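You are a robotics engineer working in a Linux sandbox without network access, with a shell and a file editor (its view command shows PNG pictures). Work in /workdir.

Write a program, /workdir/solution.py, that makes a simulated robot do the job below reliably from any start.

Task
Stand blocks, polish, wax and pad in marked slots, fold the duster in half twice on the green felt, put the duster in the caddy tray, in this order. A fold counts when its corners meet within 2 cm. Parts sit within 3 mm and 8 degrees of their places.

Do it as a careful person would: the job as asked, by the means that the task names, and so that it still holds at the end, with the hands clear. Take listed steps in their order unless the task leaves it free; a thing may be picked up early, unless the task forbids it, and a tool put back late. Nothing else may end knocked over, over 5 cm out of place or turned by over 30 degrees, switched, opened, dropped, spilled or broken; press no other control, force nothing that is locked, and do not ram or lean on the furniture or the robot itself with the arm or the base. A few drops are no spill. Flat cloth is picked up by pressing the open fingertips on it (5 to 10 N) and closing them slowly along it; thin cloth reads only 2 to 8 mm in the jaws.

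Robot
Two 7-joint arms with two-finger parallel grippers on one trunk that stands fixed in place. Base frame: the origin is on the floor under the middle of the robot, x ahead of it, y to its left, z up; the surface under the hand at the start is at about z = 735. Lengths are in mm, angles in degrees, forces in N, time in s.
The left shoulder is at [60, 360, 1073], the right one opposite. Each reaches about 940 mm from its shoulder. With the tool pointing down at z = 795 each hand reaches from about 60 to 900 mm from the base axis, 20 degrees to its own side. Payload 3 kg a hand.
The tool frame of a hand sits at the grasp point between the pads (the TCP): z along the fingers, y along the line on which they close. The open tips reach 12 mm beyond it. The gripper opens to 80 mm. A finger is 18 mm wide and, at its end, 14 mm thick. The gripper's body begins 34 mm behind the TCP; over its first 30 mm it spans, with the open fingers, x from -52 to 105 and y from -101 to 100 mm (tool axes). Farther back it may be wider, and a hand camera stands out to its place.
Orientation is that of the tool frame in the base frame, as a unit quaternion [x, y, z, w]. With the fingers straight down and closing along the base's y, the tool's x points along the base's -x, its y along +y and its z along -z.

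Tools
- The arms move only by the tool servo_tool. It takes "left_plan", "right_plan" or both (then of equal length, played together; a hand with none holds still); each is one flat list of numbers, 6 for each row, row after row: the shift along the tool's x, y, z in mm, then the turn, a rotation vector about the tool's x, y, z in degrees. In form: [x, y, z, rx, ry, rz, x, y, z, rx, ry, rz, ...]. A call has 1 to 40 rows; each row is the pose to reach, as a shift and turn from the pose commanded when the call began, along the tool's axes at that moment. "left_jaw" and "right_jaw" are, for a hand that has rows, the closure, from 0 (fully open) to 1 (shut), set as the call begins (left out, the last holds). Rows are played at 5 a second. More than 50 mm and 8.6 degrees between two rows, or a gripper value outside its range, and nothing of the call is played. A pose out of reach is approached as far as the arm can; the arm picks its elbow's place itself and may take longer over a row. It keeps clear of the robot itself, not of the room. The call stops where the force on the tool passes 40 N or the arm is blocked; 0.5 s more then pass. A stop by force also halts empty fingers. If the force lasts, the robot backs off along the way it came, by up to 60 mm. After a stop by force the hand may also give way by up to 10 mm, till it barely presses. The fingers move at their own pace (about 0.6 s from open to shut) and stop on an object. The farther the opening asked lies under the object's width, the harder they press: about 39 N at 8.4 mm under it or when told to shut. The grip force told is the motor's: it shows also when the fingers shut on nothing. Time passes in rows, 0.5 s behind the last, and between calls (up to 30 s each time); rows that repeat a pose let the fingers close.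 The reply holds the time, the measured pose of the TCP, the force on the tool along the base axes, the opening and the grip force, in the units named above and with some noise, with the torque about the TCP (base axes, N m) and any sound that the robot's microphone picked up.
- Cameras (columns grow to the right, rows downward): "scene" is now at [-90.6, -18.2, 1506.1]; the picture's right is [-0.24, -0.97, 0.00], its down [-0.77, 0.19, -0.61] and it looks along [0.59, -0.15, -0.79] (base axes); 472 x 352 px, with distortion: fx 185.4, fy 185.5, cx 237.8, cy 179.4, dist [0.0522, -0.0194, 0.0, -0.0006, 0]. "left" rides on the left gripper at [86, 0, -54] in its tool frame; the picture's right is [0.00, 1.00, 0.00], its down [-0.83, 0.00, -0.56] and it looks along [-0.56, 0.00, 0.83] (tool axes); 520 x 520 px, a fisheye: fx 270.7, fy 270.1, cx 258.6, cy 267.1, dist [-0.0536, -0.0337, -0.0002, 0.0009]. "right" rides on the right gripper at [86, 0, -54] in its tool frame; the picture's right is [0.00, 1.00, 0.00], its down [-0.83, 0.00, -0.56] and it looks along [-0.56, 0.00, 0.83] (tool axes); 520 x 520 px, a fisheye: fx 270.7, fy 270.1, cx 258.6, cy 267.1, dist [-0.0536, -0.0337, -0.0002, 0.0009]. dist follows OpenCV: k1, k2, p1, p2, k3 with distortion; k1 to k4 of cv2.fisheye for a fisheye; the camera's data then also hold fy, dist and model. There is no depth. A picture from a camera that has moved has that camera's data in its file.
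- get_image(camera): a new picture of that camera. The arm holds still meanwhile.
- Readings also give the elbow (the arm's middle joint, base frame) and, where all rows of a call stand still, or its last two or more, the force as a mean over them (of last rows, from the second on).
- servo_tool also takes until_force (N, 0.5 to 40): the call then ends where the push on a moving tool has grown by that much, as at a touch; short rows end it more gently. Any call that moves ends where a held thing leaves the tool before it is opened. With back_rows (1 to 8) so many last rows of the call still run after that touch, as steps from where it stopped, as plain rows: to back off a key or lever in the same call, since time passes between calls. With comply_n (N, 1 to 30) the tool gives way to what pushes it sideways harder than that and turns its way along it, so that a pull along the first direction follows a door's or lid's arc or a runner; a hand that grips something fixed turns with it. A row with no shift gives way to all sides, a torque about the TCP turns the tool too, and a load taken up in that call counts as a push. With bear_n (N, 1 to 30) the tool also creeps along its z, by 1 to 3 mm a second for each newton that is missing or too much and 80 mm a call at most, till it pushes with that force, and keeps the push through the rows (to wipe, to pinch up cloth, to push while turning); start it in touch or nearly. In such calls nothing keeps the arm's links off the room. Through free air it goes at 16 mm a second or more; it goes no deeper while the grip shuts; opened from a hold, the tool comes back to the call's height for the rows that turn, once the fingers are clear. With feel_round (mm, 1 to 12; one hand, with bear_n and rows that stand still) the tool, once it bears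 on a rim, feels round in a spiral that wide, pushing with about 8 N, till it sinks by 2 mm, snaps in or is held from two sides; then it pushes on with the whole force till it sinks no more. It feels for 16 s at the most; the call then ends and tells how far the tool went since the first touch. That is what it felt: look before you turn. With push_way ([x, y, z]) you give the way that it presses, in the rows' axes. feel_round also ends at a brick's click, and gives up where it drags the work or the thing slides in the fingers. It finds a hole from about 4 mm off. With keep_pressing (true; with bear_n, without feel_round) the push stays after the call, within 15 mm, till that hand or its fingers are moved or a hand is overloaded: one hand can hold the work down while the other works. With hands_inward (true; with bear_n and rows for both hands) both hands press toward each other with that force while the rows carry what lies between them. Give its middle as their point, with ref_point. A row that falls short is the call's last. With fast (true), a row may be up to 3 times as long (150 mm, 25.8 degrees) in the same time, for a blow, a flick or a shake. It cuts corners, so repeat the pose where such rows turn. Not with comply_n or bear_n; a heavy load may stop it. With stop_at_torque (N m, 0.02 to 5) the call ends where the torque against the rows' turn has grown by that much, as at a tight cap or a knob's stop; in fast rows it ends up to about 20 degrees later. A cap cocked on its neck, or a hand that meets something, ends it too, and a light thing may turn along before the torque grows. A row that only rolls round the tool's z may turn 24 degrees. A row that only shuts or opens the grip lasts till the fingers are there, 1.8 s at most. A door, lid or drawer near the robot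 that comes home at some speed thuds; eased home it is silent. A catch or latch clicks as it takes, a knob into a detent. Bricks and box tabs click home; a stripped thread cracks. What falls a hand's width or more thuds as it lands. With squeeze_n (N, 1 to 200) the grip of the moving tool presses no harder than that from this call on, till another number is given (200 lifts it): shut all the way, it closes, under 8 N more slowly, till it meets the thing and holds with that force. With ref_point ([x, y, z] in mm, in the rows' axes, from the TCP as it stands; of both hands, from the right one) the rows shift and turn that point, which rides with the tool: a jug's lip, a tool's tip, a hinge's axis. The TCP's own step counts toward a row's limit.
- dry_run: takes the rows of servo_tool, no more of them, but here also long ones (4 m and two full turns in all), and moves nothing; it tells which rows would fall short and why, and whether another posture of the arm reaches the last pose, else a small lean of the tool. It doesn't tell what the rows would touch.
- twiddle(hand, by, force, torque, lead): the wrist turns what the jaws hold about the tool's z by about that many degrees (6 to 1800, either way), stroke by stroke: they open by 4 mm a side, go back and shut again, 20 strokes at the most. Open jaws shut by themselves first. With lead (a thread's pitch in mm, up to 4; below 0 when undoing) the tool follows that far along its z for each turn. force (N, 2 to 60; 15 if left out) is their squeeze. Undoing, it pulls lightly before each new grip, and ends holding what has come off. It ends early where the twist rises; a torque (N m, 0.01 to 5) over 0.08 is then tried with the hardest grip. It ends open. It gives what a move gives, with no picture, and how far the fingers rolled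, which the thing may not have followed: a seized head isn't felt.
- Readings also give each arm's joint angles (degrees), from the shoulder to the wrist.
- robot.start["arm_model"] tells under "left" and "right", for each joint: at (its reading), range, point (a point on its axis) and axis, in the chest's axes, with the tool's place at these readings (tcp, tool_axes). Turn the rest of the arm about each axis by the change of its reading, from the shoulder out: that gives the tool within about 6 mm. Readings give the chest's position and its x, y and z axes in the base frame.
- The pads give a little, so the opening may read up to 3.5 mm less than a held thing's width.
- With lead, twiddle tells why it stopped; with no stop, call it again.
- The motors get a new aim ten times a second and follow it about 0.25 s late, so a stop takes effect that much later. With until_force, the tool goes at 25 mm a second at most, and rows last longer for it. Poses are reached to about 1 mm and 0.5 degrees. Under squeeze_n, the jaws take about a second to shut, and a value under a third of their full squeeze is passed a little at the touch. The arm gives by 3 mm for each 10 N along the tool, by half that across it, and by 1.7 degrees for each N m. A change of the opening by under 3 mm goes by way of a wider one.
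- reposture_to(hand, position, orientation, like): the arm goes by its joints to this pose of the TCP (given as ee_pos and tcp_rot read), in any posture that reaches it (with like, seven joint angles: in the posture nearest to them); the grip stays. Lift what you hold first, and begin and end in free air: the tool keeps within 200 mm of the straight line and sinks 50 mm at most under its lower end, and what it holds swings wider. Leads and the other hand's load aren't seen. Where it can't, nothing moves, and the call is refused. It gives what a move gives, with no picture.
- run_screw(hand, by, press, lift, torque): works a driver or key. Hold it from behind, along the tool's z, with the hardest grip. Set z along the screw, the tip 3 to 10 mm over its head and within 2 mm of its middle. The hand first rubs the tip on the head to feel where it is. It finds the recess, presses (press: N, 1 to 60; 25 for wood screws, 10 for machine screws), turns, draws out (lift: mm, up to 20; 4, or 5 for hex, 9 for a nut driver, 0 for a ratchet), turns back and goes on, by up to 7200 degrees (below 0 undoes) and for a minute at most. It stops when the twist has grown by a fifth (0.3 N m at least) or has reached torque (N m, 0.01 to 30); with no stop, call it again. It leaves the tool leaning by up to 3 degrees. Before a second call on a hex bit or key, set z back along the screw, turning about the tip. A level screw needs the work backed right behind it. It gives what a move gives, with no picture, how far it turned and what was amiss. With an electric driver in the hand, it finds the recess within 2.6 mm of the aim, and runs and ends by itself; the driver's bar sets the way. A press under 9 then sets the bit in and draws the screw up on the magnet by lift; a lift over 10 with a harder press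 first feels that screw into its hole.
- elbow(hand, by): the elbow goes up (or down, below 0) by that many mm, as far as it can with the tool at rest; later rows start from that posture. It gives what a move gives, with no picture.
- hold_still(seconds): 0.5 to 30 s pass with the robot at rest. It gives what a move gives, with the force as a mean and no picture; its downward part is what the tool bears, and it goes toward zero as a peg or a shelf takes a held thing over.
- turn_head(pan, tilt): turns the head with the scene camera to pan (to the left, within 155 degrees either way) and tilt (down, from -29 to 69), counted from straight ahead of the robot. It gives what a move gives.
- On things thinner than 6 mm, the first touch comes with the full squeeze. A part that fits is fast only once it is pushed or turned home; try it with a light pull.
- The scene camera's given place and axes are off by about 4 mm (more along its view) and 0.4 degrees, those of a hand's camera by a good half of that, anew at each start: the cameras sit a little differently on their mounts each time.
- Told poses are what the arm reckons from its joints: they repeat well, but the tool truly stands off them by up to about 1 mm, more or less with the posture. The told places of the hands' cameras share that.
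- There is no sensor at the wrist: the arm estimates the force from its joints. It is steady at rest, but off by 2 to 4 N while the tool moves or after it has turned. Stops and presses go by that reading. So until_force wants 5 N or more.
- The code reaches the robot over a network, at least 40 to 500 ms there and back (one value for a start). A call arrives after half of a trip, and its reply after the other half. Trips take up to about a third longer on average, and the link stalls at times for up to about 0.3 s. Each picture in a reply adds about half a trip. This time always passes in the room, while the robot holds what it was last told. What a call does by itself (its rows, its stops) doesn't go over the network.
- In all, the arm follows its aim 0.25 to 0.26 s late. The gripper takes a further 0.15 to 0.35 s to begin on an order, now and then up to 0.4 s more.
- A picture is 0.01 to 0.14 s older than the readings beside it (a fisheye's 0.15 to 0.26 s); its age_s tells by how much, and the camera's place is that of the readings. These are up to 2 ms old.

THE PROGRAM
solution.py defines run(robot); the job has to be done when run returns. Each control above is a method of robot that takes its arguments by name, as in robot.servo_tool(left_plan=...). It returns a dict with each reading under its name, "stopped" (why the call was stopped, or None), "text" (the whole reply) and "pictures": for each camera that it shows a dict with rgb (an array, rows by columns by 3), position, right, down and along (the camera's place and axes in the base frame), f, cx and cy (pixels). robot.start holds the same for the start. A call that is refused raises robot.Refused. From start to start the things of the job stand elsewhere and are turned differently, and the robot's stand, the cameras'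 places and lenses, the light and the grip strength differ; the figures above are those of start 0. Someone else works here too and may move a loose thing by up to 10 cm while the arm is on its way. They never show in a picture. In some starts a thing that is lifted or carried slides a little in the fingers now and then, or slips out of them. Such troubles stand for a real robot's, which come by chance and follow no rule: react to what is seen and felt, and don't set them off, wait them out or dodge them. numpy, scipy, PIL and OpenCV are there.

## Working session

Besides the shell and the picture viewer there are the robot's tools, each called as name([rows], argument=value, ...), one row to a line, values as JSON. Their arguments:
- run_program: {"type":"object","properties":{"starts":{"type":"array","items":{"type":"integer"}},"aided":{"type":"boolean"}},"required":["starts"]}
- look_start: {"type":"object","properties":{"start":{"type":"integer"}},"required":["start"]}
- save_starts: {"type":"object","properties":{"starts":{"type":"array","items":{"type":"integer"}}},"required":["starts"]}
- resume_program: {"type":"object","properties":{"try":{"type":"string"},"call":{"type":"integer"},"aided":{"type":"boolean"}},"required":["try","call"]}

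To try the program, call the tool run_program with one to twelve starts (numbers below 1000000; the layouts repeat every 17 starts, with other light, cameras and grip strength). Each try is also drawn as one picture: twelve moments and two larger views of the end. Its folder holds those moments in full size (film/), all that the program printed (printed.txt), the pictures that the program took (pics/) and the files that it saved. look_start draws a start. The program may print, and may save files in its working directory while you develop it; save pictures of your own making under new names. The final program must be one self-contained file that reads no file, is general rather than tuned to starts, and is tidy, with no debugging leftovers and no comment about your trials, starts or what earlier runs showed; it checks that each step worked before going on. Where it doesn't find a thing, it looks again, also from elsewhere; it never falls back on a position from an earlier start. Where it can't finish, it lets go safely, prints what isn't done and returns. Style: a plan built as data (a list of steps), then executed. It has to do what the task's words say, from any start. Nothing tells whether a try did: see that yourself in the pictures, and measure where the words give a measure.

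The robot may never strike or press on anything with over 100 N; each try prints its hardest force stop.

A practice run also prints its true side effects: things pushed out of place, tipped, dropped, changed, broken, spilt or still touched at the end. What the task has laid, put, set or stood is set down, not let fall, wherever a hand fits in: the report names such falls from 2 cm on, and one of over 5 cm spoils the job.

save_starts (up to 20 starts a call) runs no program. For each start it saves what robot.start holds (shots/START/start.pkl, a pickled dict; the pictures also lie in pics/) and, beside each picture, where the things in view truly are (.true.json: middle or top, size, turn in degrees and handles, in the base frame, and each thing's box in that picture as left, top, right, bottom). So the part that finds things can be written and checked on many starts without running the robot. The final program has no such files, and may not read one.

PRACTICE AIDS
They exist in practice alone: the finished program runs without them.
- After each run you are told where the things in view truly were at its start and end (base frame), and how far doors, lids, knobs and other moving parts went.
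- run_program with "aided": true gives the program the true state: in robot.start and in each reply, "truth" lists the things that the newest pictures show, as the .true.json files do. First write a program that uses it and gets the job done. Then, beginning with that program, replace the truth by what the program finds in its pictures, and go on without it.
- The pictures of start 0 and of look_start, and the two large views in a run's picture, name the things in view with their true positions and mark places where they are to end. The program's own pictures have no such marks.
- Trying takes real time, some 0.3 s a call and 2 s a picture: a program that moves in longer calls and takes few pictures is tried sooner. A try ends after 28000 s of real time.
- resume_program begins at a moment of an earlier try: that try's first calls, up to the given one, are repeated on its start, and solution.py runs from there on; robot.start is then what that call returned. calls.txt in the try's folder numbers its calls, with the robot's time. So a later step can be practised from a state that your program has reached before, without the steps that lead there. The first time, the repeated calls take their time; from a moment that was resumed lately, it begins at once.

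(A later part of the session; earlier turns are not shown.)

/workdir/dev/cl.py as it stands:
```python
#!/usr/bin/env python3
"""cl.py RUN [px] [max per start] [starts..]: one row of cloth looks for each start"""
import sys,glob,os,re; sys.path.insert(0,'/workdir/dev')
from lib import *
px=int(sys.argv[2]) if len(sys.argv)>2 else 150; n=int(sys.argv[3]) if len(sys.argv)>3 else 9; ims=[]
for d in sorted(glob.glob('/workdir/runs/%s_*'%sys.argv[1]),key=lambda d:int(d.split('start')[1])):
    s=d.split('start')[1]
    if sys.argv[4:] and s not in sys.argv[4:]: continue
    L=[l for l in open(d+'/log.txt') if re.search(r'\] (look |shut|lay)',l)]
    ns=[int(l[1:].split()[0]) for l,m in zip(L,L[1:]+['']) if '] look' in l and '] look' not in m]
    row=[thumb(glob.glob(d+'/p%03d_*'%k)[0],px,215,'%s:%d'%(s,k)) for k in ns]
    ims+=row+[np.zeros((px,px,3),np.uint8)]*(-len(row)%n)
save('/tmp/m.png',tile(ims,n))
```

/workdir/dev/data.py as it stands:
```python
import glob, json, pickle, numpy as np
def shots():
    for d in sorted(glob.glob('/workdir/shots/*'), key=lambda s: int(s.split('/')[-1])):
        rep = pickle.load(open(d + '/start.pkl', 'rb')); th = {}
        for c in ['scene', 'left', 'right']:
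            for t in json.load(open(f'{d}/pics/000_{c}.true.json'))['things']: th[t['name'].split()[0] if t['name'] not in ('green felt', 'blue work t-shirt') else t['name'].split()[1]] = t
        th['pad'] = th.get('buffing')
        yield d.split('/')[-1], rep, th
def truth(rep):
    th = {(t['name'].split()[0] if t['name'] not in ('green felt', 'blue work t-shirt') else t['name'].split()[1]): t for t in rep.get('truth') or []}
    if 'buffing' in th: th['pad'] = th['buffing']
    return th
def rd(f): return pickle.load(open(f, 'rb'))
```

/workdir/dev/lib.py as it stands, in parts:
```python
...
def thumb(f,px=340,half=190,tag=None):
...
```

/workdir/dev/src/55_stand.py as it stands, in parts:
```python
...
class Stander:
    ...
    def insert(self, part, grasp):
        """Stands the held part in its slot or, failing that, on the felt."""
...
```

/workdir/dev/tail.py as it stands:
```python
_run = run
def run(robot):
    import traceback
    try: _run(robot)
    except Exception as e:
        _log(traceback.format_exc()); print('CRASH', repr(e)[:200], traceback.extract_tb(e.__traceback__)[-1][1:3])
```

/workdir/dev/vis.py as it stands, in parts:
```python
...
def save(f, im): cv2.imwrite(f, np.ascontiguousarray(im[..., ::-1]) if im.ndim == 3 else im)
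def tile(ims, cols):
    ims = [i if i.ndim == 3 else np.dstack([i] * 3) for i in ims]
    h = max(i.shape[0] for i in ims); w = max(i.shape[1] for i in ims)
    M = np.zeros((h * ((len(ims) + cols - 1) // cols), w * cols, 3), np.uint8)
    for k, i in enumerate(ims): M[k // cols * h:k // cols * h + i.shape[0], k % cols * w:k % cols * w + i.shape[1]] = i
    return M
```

View /tmp/m.png

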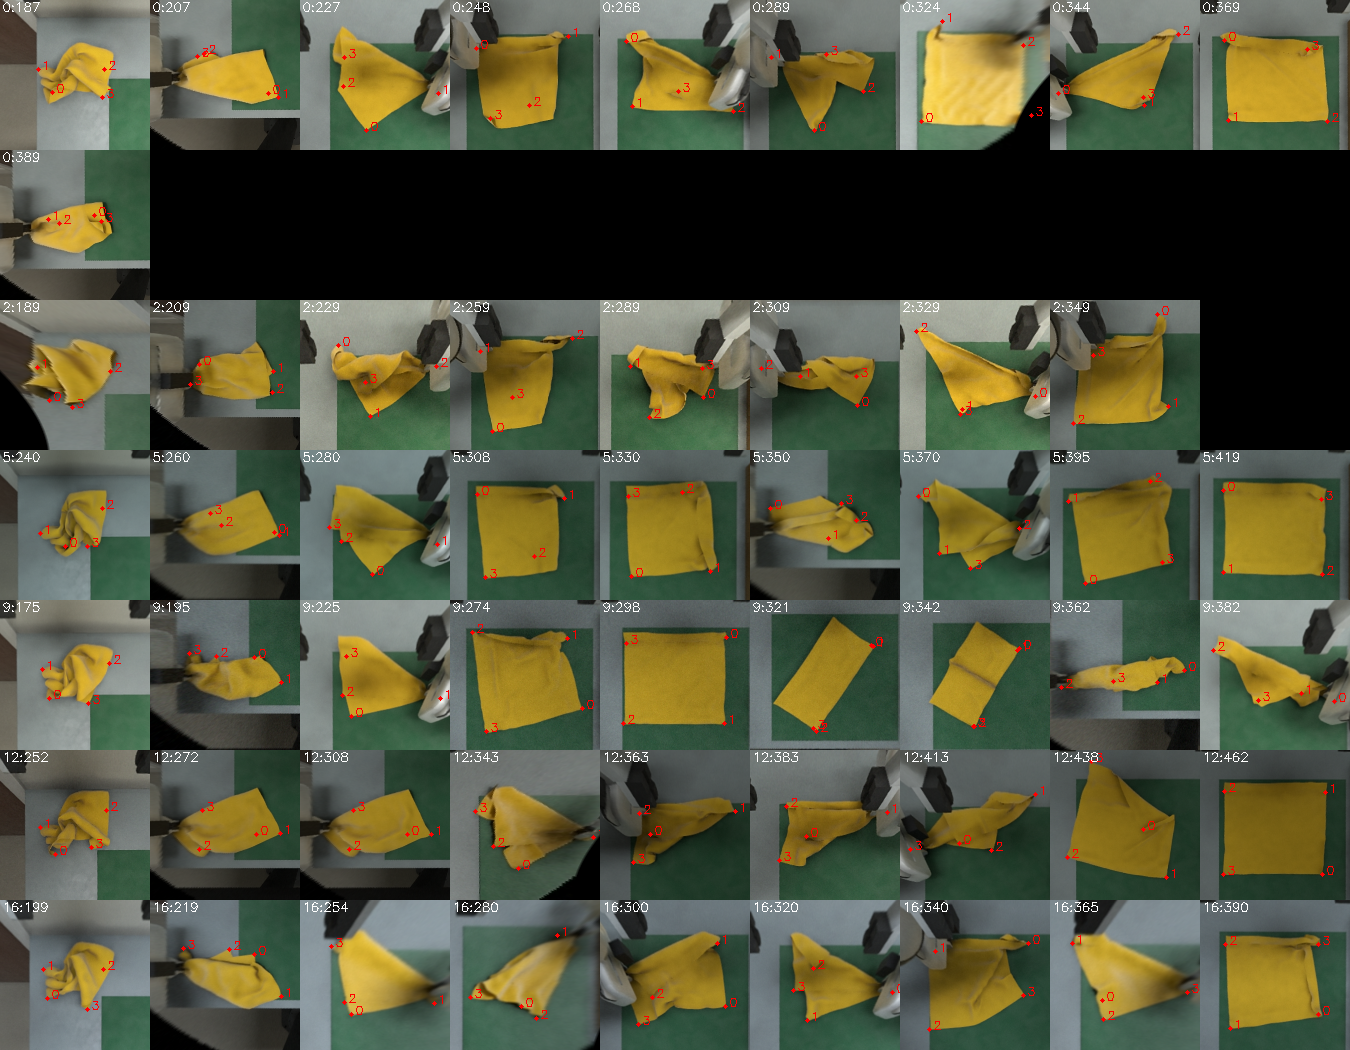

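```bash
cd /workdir/dev
cat > lg.sh <<'E'
#!/bin/bash
# lg.sh RUN START FROM TO
awk -v a=$3 -v b=$4 '{n=substr($1,2)+0} n>=a && n<=b' /workdir/runs/$1_start$2/log.txt | sed -E 's/ [0-9]+s w[0-9]+\]/]/; s/array//g; s/ hand out of reach, approached as far as the arm can//; s/the force on the tool passed its limit at/F/; s/\(the readings are from after the stop\)//; s/ +/ /g' | cut -c1-${5:-200}
E
chmod +x lg.sh; ./lg.sh 055 12 272 277; ./lg.sh 055 12 438 442; ./lg.sh 055 9 321 336; ./lg.sh 055 5 419 436; ./lg.sh 055 12 104 107; python3 - <<'P'
import sys; sys.path.insert(0,'/workdir/dev')
from lib import *
import glob
ims=[]
for s,n in ((5,419),(5,436),(12,462),(12,479),(9,298),(9,321)):
    f=sorted(glob.glob('/workdir/runs/055_start%d/p*'%s)); f=[k for k in f if k.endswith('pkl') and int(k.split('/')[-1][1:4])<=n][-1]
    if n in(436,479): continue
    ims.append(thumb(f,330,180))
save('/tmp/m.png',tile(ims,4))
P
```

```text
[272] look 0.45 open 0.42 top 767.0 [[354,-37,742],[356,-105,739],[310,133,736],[423,122,738]] 01:68 02:175 12:242 03:173 13:236 23:113
[272] (357,-106)a90/0.9 (489,-37)a95/1.0 (378,202)a159/0.0 (355,209)a129/0.0 (286,129)a113/0.6 sides [246. 149. 265. 117.] 
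[274] reach True [([ 0.4, 0.2, -0.6])]
[275] stop: row 5 (right hand): F 40 N [] [371. -69. 752.] 43.9/0N
[276] stop: row 1 (right hand): F 40 N [] [371. -68. 751.] 38.9/0N
[438] look 0.80 open 0.77 top 761.0 [[499,-164,748],[362,-233,738],[420,56,736],[696,-15,740]] 01:153 02:234 12:294 03:247 13:398 23:285
[438] (360,-231)a95/1.0 (541,-253)a113/0.2 (698,-9)a75/0.9 (421,57)a88/1.0 sides [295. 183. 290. 284.] edge 
[440] reach True [([-0.8, -0.9, 1.2]), ([-0.3, 1.1, -0.4])]
[441] stop: row 5 (right hand): F 40 N [] [440. 23. 751.] 43.9/0N [ 392. -207. 751.] 43.9/0N
[442] stop: row 1 (right hand): F 40 N [] [440. 23. 751.] 38.5/0N [ 392. -207. 750.] 37.2/0N
[321] look 0.52 open 0.5 top 753.0 [[606,-163,738],[602,-167,738],[359,-2,743],[364,5,738]] 01:5 02:294 12:293 03:294 13:293 23:9
[321] (356,-3)a87/1.0 (602,-170)a85/0.9 (688,-50)a85/1.0 (439,122)a85/1.0 sides [150. 298. 148. 303.] 
[324] reach True [([1. , 1. , 0.4])]
[331] shut True ([(1.8, 33.5)], [([554., 22., 755.])])
[335] stop: ['right: row 4 (row 4: the arm would meet the other arm; short by 23.0 mm and 0.0 degrees)'] [494. -67. 870.] 44.0/0N
[335] reach False [([ 2.2, -1.1, -0.8])]
[335] >> Failed to fold the duster in half again: the hands did not keep hold of the duster.
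[419] look 0.91 open 0.87 top 753.0 [[656,96,748],[423,99,738],[419,-184,746],[634,-181,744]] 01:233 02:366 12:283 03:277 13:350 23:215
[419] (414,-185)a92/1.0 (666,-195)a108/0.8 (685,101)a83/0.9 (421,102)a82/1.0 sides [288. 252. 298. 264.] edge FLAT
[421] reach True [([ 1.4, -0.4, 0.3]), ([ 0.3, -1. , 1.1])]
[428] shut True ([(1.8, 43.3), (1.8, 43.1)], [([567., 86., 752.]), ([ 559., -184., 753.])])
[433] lay True [(1.8, 42.9), (1.8, 43.0)]
[436] Traceback (most recent call last):
[436] >> CRASH TimeoutError('cloth time limit') (2065, '_guard')
[105] stop: ["right: row 7 (row 7: the arm would meet the robot's body; short by 3.0 mm and 0.0 degrees)"] [ 341. -392. 807.] 19.6/22N
[106] stop: ["right: row 2 (row 2: the arm would meet the robot's body; short by 6.0 mm and 0.0 degrees)"] [ 341. -392. 807.] 19.6/22N
[107] stop: ["right: row 2 (row 2: the arm would meet the robot's body; short by 6.0 mm and 0.0 degrees)"] [ 341. -392. 807.] 19.6/22N
[107] try_slot (purple block, G(right w20 True foot [-2.8 0.5 47.5] up [1.7 0.5]), (0, 0)) -> False TRUE [342.0, -391.0, 789.0] yaw -90.0 tilt 1
```

View /tmp/m.png

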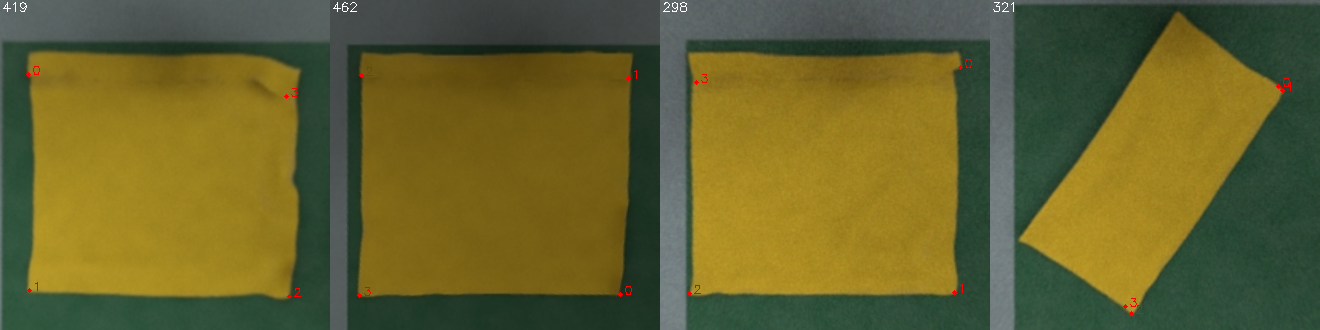

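```bash
cd /workdir; ls; ls dev dev/src; wc -l dev/src/*.py; cat dev/mk.sh; cat dev/src/10_base.py dev/src/20_view.py
```

```text
dev
pics
runs
shots
solution.py
start0
dev:
base0.py
cl.py
crop.py
data.py
dbg.py
e1.py
e2.py
e3.py
ed.py
jaws.py
lg.sh
lib.py
mk.sh
mont.py
show.sh
sl.sh
sm.py
src
t1.py
t2.py
t3.py
t4.py
t5.py
t6.py
t7.py
t8.py
tail.py
top.py
vis.py
x_c.py
x_drop.py
x_e.py
x_e1.py
x_fold.py
x_parts.py
zoom.py

dev/src:
10_base.py
20_view.py
25_parts.py
30_caddy.py
40_arms.py
50_bench.py
55_stand.py
60_outline.py
62_cloth_hands.py
65_duster.py
90_plan.py
  114 dev/src/10_base.py
  233 dev/src/20_view.py
  222 dev/src/25_parts.py
  105 dev/src/30_caddy.py
  215 dev/src/40_arms.py
  242 dev/src/50_bench.py
  285 dev/src/55_stand.py
  156 dev/src/60_outline.py
  104 dev/src/62_cloth_hands.py
  224 dev/src/65_duster.py
   44 dev/src/90_plan.py
 1944 total
#!/bin/bash
# mk.sh [extra files]: builds ../solution.py from src/ plus development extras
cd /workdir/dev; python3 - "$@" <<'PY'
import glob, sys
s = '\n\n\n'.join(open(f).read().strip('\n') for f in sorted(glob.glob('src/*.py')) + sys.argv[1:] + (['tail.py'] if sys.argv[1:] else [])) + '\n'
compile(s, 'solution.py', 'exec'); open('../solution.py', 'w').write(s); print(s.count('\n'), 'lines')
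PY
date
"""Tidies a finishing bench: stands the parts in the caddy, folds the duster and lays it in the tray.

Lengths are in mm, angles in degrees and forces in N; places are in the robot's base frame.
"""
import itertools
from collections.abc import Callable
from dataclasses import dataclass
from functools import cache, cached_property, partial

import cv2
import numpy as np
from scipy import ndimage
from scipy.optimize import linear_sum_assignment
from scipy.spatial.transform import Rotation

TABLE_Z = 735.0
FELT_Z = TABLE_Z + 2.0
FELT_SIDE = 370.0
UP = np.array([0.0, 0.0, 1.0])


class StepFailed(Exception):
    """A step of the plan could not be done."""


# ---------------------------------------------------------------- geometry

def turn(vector):
    return Rotation.from_rotvec(np.array(vector, float), degrees=True).as_matrix()


def turn_vector(matrix):
    return Rotation.from_matrix(matrix).as_rotvec(degrees=True)


def spin(angle):
    return turn(angle * UP)


def norm(v):
    return np.linalg.norm(v, axis=-1)


def unit(v):
    v = np.asarray(v, float)
    return v / (norm(v)[..., None] + 1e-9)


def heading(v):
    return float(np.degrees(np.arctan2(v[1], v[0])))


def way(angle):
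    return np.stack([np.cos(np.radians(angle)), np.sin(np.radians(angle))], -1)


def across(v):
    return np.stack([-v[..., 1], v[..., 0]], -1)


def wrap(angle, period=360.0):
    return (angle + period / 2) % period - period / 2


def at(xy, z):
    xy = np.asarray(xy, float)[..., :2]
    return np.concatenate([xy, np.broadcast_to(z, xy.shape[:-1])[..., None]], -1)


def grid(xs, ys):
    return np.stack(np.meshgrid(xs, ys, indexing="ij"), -1).astype(float)


def ramp(value, zero, one):
    return np.clip((value - zero) / (one - zero), 0.0, 1.0)


def box_distance(points, low, high):
    return norm(np.maximum(0.0, np.maximum(np.subtract(low, points), np.subtract(points, high))))


@dataclass
class Pose:
    """A place and the axes (columns) of a frame."""
    place: np.ndarray
    axes: np.ndarray

    def __call__(self, points):
        return np.asarray(points, float) @ self.axes.T + self.place

    def __matmul__(self, other):
        return Pose(self(other.place), self.axes @ other.axes)

    @property
    def inverse(self):
        return Pose(-self.axes.T @ self.place, self.axes.T)

    @property
    def tilt(self):
        return float(np.degrees(np.arccos(np.clip(self.axes[2, 2], -1.0, 1.0))))

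    def shifted(self, by):
        return Pose(self.place + by, self.axes)

    def at_height(self, z):
        return Pose(at(self.place, z), self.axes)

    def nudged(self, change, frame=np.eye(3)):
        """Shifted by change[:3] and turned on the spot by change[3:], both along the axes of frame."""
        return Pose(self.place + frame @ change[:3], turn(frame @ change[3:]) @ self.axes)

    def towards(self, other, share):
        twist = turn_vector(self.axes.T @ other.axes)
        return Pose(self.place + (other.place - self.place) * share, self.axes @ turn(twist * share))
# ---------------------------------------------------------------- pictures

# name: hue, hue tolerance, lowest and highest saturation
COLOURS = {
    "purple": (268, 20, 0.34, 1.0), "red": (2, 10, 0.58, 1.0), "orange": (28, 7, 0.67, 1.0),
    "green": (126, 18, 0.47, 1.0), "blue": (216, 14, 0.44, 1.0), "pink": (346, 20, 0.25, 0.52),
    "yellow": (47, 10, 0.52, 1.0), "wood": (33, 9, 0.33, 0.68), "felt": (138, 28, 0.20, 0.62),
}
FINGER = [(x, y, z) for z, half, ys in ((14, 11, (-1, 16)), (-6, 12, (-1, 20)), (-22, 14, (2, 28)), (-36, 14, (2, 28)))
          for x in (-half, half) for y in ys]


class View:
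    """One picture, with the means to look up points of the room in it."""

    def __init__(self, picture, tool=None, opening=0.0, mount_error=np.zeros(6)):
        self.rgb = np.asarray(picture["rgb"])
        self.lens = np.asarray(picture["dist"], float)
        self.fisheye = picture["model"] == "fisheye"
        self.focal = np.array([picture["f"], picture["fy"]])
        self.middle = np.array([picture["cx"], picture["cy"]])
        self.told = Pose(np.array(picture["position"], float),
                         np.array([picture["right"], picture["down"], picture["along"]], float).T)
        self.tool, self.opening = tool, opening
        self.eye = self.remounted(mount_error)
        self.colours = {}

    def remounted(self, mount_error):
        return self.told.nudged(mount_error, self.told.axes)

    def project(self, points, eye=None):
        local = (eye or self.eye).inverse(points)
        k = self.lens
        if self.fisheye:
            off = norm(local[..., :2]) + 1e-9
            angle = np.minimum(np.arctan2(off, local[..., 2]), 1.3)
            flat = local[..., :2] * (angle * np.polyval([*k[3::-1], 1.0], angle ** 2) / off)[..., None]
        else:
            flat = local[..., :2] / np.maximum(local[..., 2:], 1.0)
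            flat = flat * np.polyval([k[4], k[1], k[0], 1.0], np.minimum(norm(flat) ** 2, 3.0))[..., None]
        return flat * self.focal + self.middle

    def silhouette(self, points):
        mask = np.zeros(self.rgb.shape[:2], np.uint8)
        cv2.fillConvexPoly(mask, cv2.convexHull(self.project(points).round().astype(np.int32)), 1)
        return mask

    @cached_property
    def field(self):
        """1 in the picture, 0 on the lens's rim and on the body of the camera's own hand."""
        rows, columns = self.rgb.shape[:2]
        mask = np.ones((rows, columns), np.uint8)
        if self.fisheye:
            mask[norm(grid(np.arange(rows), np.arange(columns)) - self.middle[::-1]) > 0.955 * self.focal[0]] = 0
        if self.tool:
            brow = self.project(self.tool([(22, y, -29) for y in range(-200, 201, 10)]))
            cv2.fillPoly(mask, [np.vstack([brow, (2 * columns, rows), (-columns, rows)]).astype(np.int32)], 0)
        return cv2.erode(mask, np.ones((5, 5), np.uint8), borderValue=0).astype(np.float32)

    @cached_property
    def clear(self):
        """Like field, but also 0 on the fingers."""
        mask = self.field.copy()
        for side in (-1, 1) if self.tool else ():
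            finger = self.silhouette(self.tool(np.add(FINGER, (0, self.opening / 2, 0)) * (1, side, 1)))
            mask[cv2.dilate(finger, np.ones((5, 5), np.uint8)) > 0] = 0
        return mask

    def clear_of(self, things):
        """Like clear, but also 0 on the things, each given by points of its surface."""
        mask = self.clear.copy()
        for points in things:
            mask[cv2.dilate(self.silhouette(points), np.ones((7, 7), np.uint8)) > 0] = 0
        return mask

    @cached_property
    def hsv(self):
        """Hue, saturation and brightness, with the colour cast of the greyish things taken out."""
        smooth = cv2.GaussianBlur(self.rgb.astype(np.float32) / 255, (0, 0), 0.9)
        _, saturation, value = cv2.split(cv2.cvtColor(smooth, cv2.COLOR_RGB2HSV))
        grey = smooth[(saturation < 0.22) & (value > 0.15) & (value < 0.92)].sum(0, dtype=float) + 1.0
        return cv2.split(cv2.cvtColor(smooth * (grey.mean() / grey).astype(np.float32), cv2.COLOR_RGB2HSV))

    def colour(self, name):
        """How well each pixel suits the named colour, from 0 to 1."""
        if name not in self.colours:
            hue, saturation, value = self.hsv
            if name in COLOURS:
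                middle, spread, low, high = COLOURS[name]
                suits = (ramp(abs(wrap(hue - middle)), spread + 3, spread - 2) * ramp(value, 0.04, 0.08)
                         * ramp(saturation, low - 0.05, low + 0.04) * ramp(saturation, high + 0.06, high - 0.03))
            elif name.startswith("printed "):
                middle, spread = COLOURS[name.split()[1]][:2]
                tinted = ramp(abs(wrap(hue - middle)), spread + 6, spread) * ramp(saturation, 0.08, 0.2)
                suits = np.maximum(tinted, 0.6 * self.colour("white"))
            else:
                shade = value / (cv2.dilate(value, np.ones((31, 31), np.uint8)) + 1e-3)
                if name == "black":
                    suits = ramp(shade, 0.62, 0.45) * ramp(saturation, 0.45, 0.3)
                else:
                    suits = ramp(shade, 0.25, 0.4) * ramp(saturation, 0.32, 0.2)
            self.colours[name] = suits.astype(np.float32)
        return self.colours[name]

    @cached_property
    def tones(self):
        """Brightness and two colour differences, on a scale on which steps count alike in light and shade."""
        logs = np.log(cv2.GaussianBlur(self.rgb.astype(np.float32), (0, 0), 0.7) + 25.0)
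        return logs @ np.array([[0.3, 0.5, 0.2], [1.0, -1.0, 0.0], [-0.45, -0.45, 0.9]], np.float32).T

    @cached_property
    def edges(self):
        """Edge strength (up to 1) times the cosine and the sine of twice the edge normal's angle."""
        du, dv = (cv2.Sobel(self.tones, cv2.CV_32F, *order, scale=1 / 8) for order in ((1, 0), (0, 1)))
        doubled = cv2.GaussianBlur(np.dstack([(du * du - dv * dv).sum(2), (2 * du * dv).sum(2)]), (0, 0), 0.8)
        return (doubled / (norm(doubled)[..., None] + 0.03 ** 2)).astype(np.float32)


def sample(image, pixels):
    """The image's values at the pixels; 0 outside it."""
    flat = np.asarray(pixels, np.float32).reshape(-1, 2)
    padded = np.vstack([flat, np.zeros((256 - len(flat) % 256, 2), np.float32)]).reshape(-1, 256, 2)
    values = cv2.remap(image, padded, None, cv2.INTER_LINEAR).reshape(-1, *image.shape[2:])
    return values[:len(flat)].reshape(pixels.shape[:-1] + image.shape[2:])


def edge_offsets(view, pixels, normals, reach, brighter=None):
    """How far along its normal the likeliest edge lies from each pixel, and how distinct that edge is.

    Where brighter is set, only an edge counts at which the picture gets brighter along the normal.
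    """
    steps = np.arange(-reach - 1.5, reach + 1.6, 0.5)
    line = pixels[:, None] + steps[:, None] * normals[:, None]
    tones = np.mean([sample(view.tones, line + side * across(normals)[:, None]) for side in (-1.2, 0.0, 1.2)], 0)
    change = tones[:, 4:] - tones[:, :-4]
    strength, steps = norm(change), steps[2:-2]
    if brighter is not None:
        strength = np.where(brighter[:, None], np.maximum(change[..., 0], 0.0), strength)
    peaks = (strength[:, 1:-1] >= strength[:, :-2]) & (strength[:, 1:-1] > strength[:, 2:])
    merit = peaks * strength[:, 1:-1] / (strength[:, 1:-1] + 0.12) * np.exp(-0.7 * (steps[1:-1] / reach) ** 2)
    best, rows = merit.argmax(1) + 1, np.arange(len(pixels))
    before, peak, after = (strength[rows, best + i] for i in (-1, 0, 1))
    offsets = steps[best] + np.clip(0.25 * (after - before) / (2 * peak - before - after + 1e-9), -0.25, 0.25)
    return offsets, ramp(peak, 0.025, 0.09) * peaks[rows, best - 1]


def edge_pixels(view, pose, points, tangents):
    pixels = view.project(pose(points))
    return pixels, across(unit(view.project(pose(points + 0.1 * tangents)) - pixels))


def fit_edges(sightings, sigma, reaches):
    """Finds the change (0 give or take sigma) that lays a model's edges on those of its pictures.

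    sightings(change) lists for each picture: the view, a function from a change to the edges' pixels,
    their normals, and which of them get brighter along the normal.
    Gives the change and the share of the model's edges that the pictures bear out.
    """
    sigma = np.array(sigma, float)
    change, support = np.zeros(len(sigma)), 0.0
    free = np.flatnonzero(sigma)
    prior = np.diag(sigma[free] ** -2.0)
    for reach in reaches:
        rows = []
        for view, pixels_at, normals, brighter in sightings(change):
            if len(normals):
                pixels = pixels_at(change)
                slopes = [((pixels_at(change + 0.01 * np.eye(len(sigma))[i]) - pixels) * normals).sum(1) / 0.01
                          for i in free]
                rows.append(np.column_stack([*edge_offsets(view, pixels, normals, reach, brighter), *slopes]))
        if sum(map(len, rows)) < 12:
            return change, 0.0
        rows = np.vstack(rows)
        offsets, distinct, slopes = rows[:, 0], rows[:, 1], rows[:, 2:]
        step = np.zeros(len(free))
        for scale in np.geomspace(reach, max(reach / 5, 0.5), 6):
            weights = distinct / (1 + ((offsets - slopes @ step) / scale) ** 2) ** 2
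            step = np.linalg.solve(slopes.T * weights @ slopes + prior,
                                   slopes.T @ (weights * offsets) - prior @ change[free])
        change[free] += step
        support = float(np.mean(distinct * (abs(offsets - slopes @ step) < 1.2)))
    return change, support


def match_plan(views, z, evidence, pattern, yaws, cell=4.0):
    """Finds a level pattern at height z in front of the robot. Gives its pose and how well it matches.

    evidence(view) is an image and pattern(points) a function of the plane, both from -1 to 1.
    """
    points = at(grid(np.arange(-100, 1250, cell), np.arange(-1100, 1100, cell)), z)
    total, weight = 0.0, 0.3
    for view in views:
        pixels = view.project(points)
        seen = sample(view.clear, pixels)
        total, weight = total + seen * sample(evidence(view), pixels), weight + seen
    plan = (total / weight).astype(np.float32)
    half = int(290 / cell)
    window = grid(*[np.arange(-half, half + 1) * cell] * 2)
    matches = []
    for yaw in yaws:
        template = pattern(window @ spin(yaw)[:2, :2]).astype(np.float32)
        _, score, _, (column, row) = cv2.minMaxLoc(cv2.matchTemplate(plan, template, cv2.TM_CCORR))
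        matches.append((Pose(points[row + half, column + half], spin(yaw)), score / abs(template).sum()))
    return max(matches, key=lambda match: match[1])


def rectangle_edges(middle, size, gap=5.0):
    """Points and tangents, anticlockwise, round a level rectangle."""
    corners = np.add(middle, np.array([(1, -1), (1, 1), (-1, 1), (-1, -1)]) * size / 2)
    sides = [line_edge(at(a, 0.0), at(b, 0.0), gap) for a, b in zip(corners, np.roll(corners, -1, 0))]
    return np.vstack(sides)


def line_edge(start, end, gap=3.0):
    """Rows of a point and its tangent along a straight edge, short of its ends."""
    length, tangent = norm(end - start), unit(end - start)
    points = start + np.linspace(2.0, length - 2.0, max(2, int(length / gap)))[:, None] * tangent
    return np.hstack([points, np.broadcast_to(tangent, points.shape)])


def circle_edge(middle, radius, z=0.0, count=36):
    out = way(np.arange(count) * 360 / count)
    return np.hstack([at(middle + radius * out, z), at(across(out), 0.0)])


def find_felt(views):
    """The pose of the felt's middle, or None."""
    def pattern(points):
        off = abs(points).max(-1) - FELT_SIDE / 2
        return 1.0 * (off < 0) - 1.0 * ((off >= 0) & (off < 20))

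    pose, score = match_plan(views, FELT_Z, lambda view: 2 * view.colour("felt") - 1, pattern, range(-45, 45, 3))
    return pose if score > 0.3 else None
```

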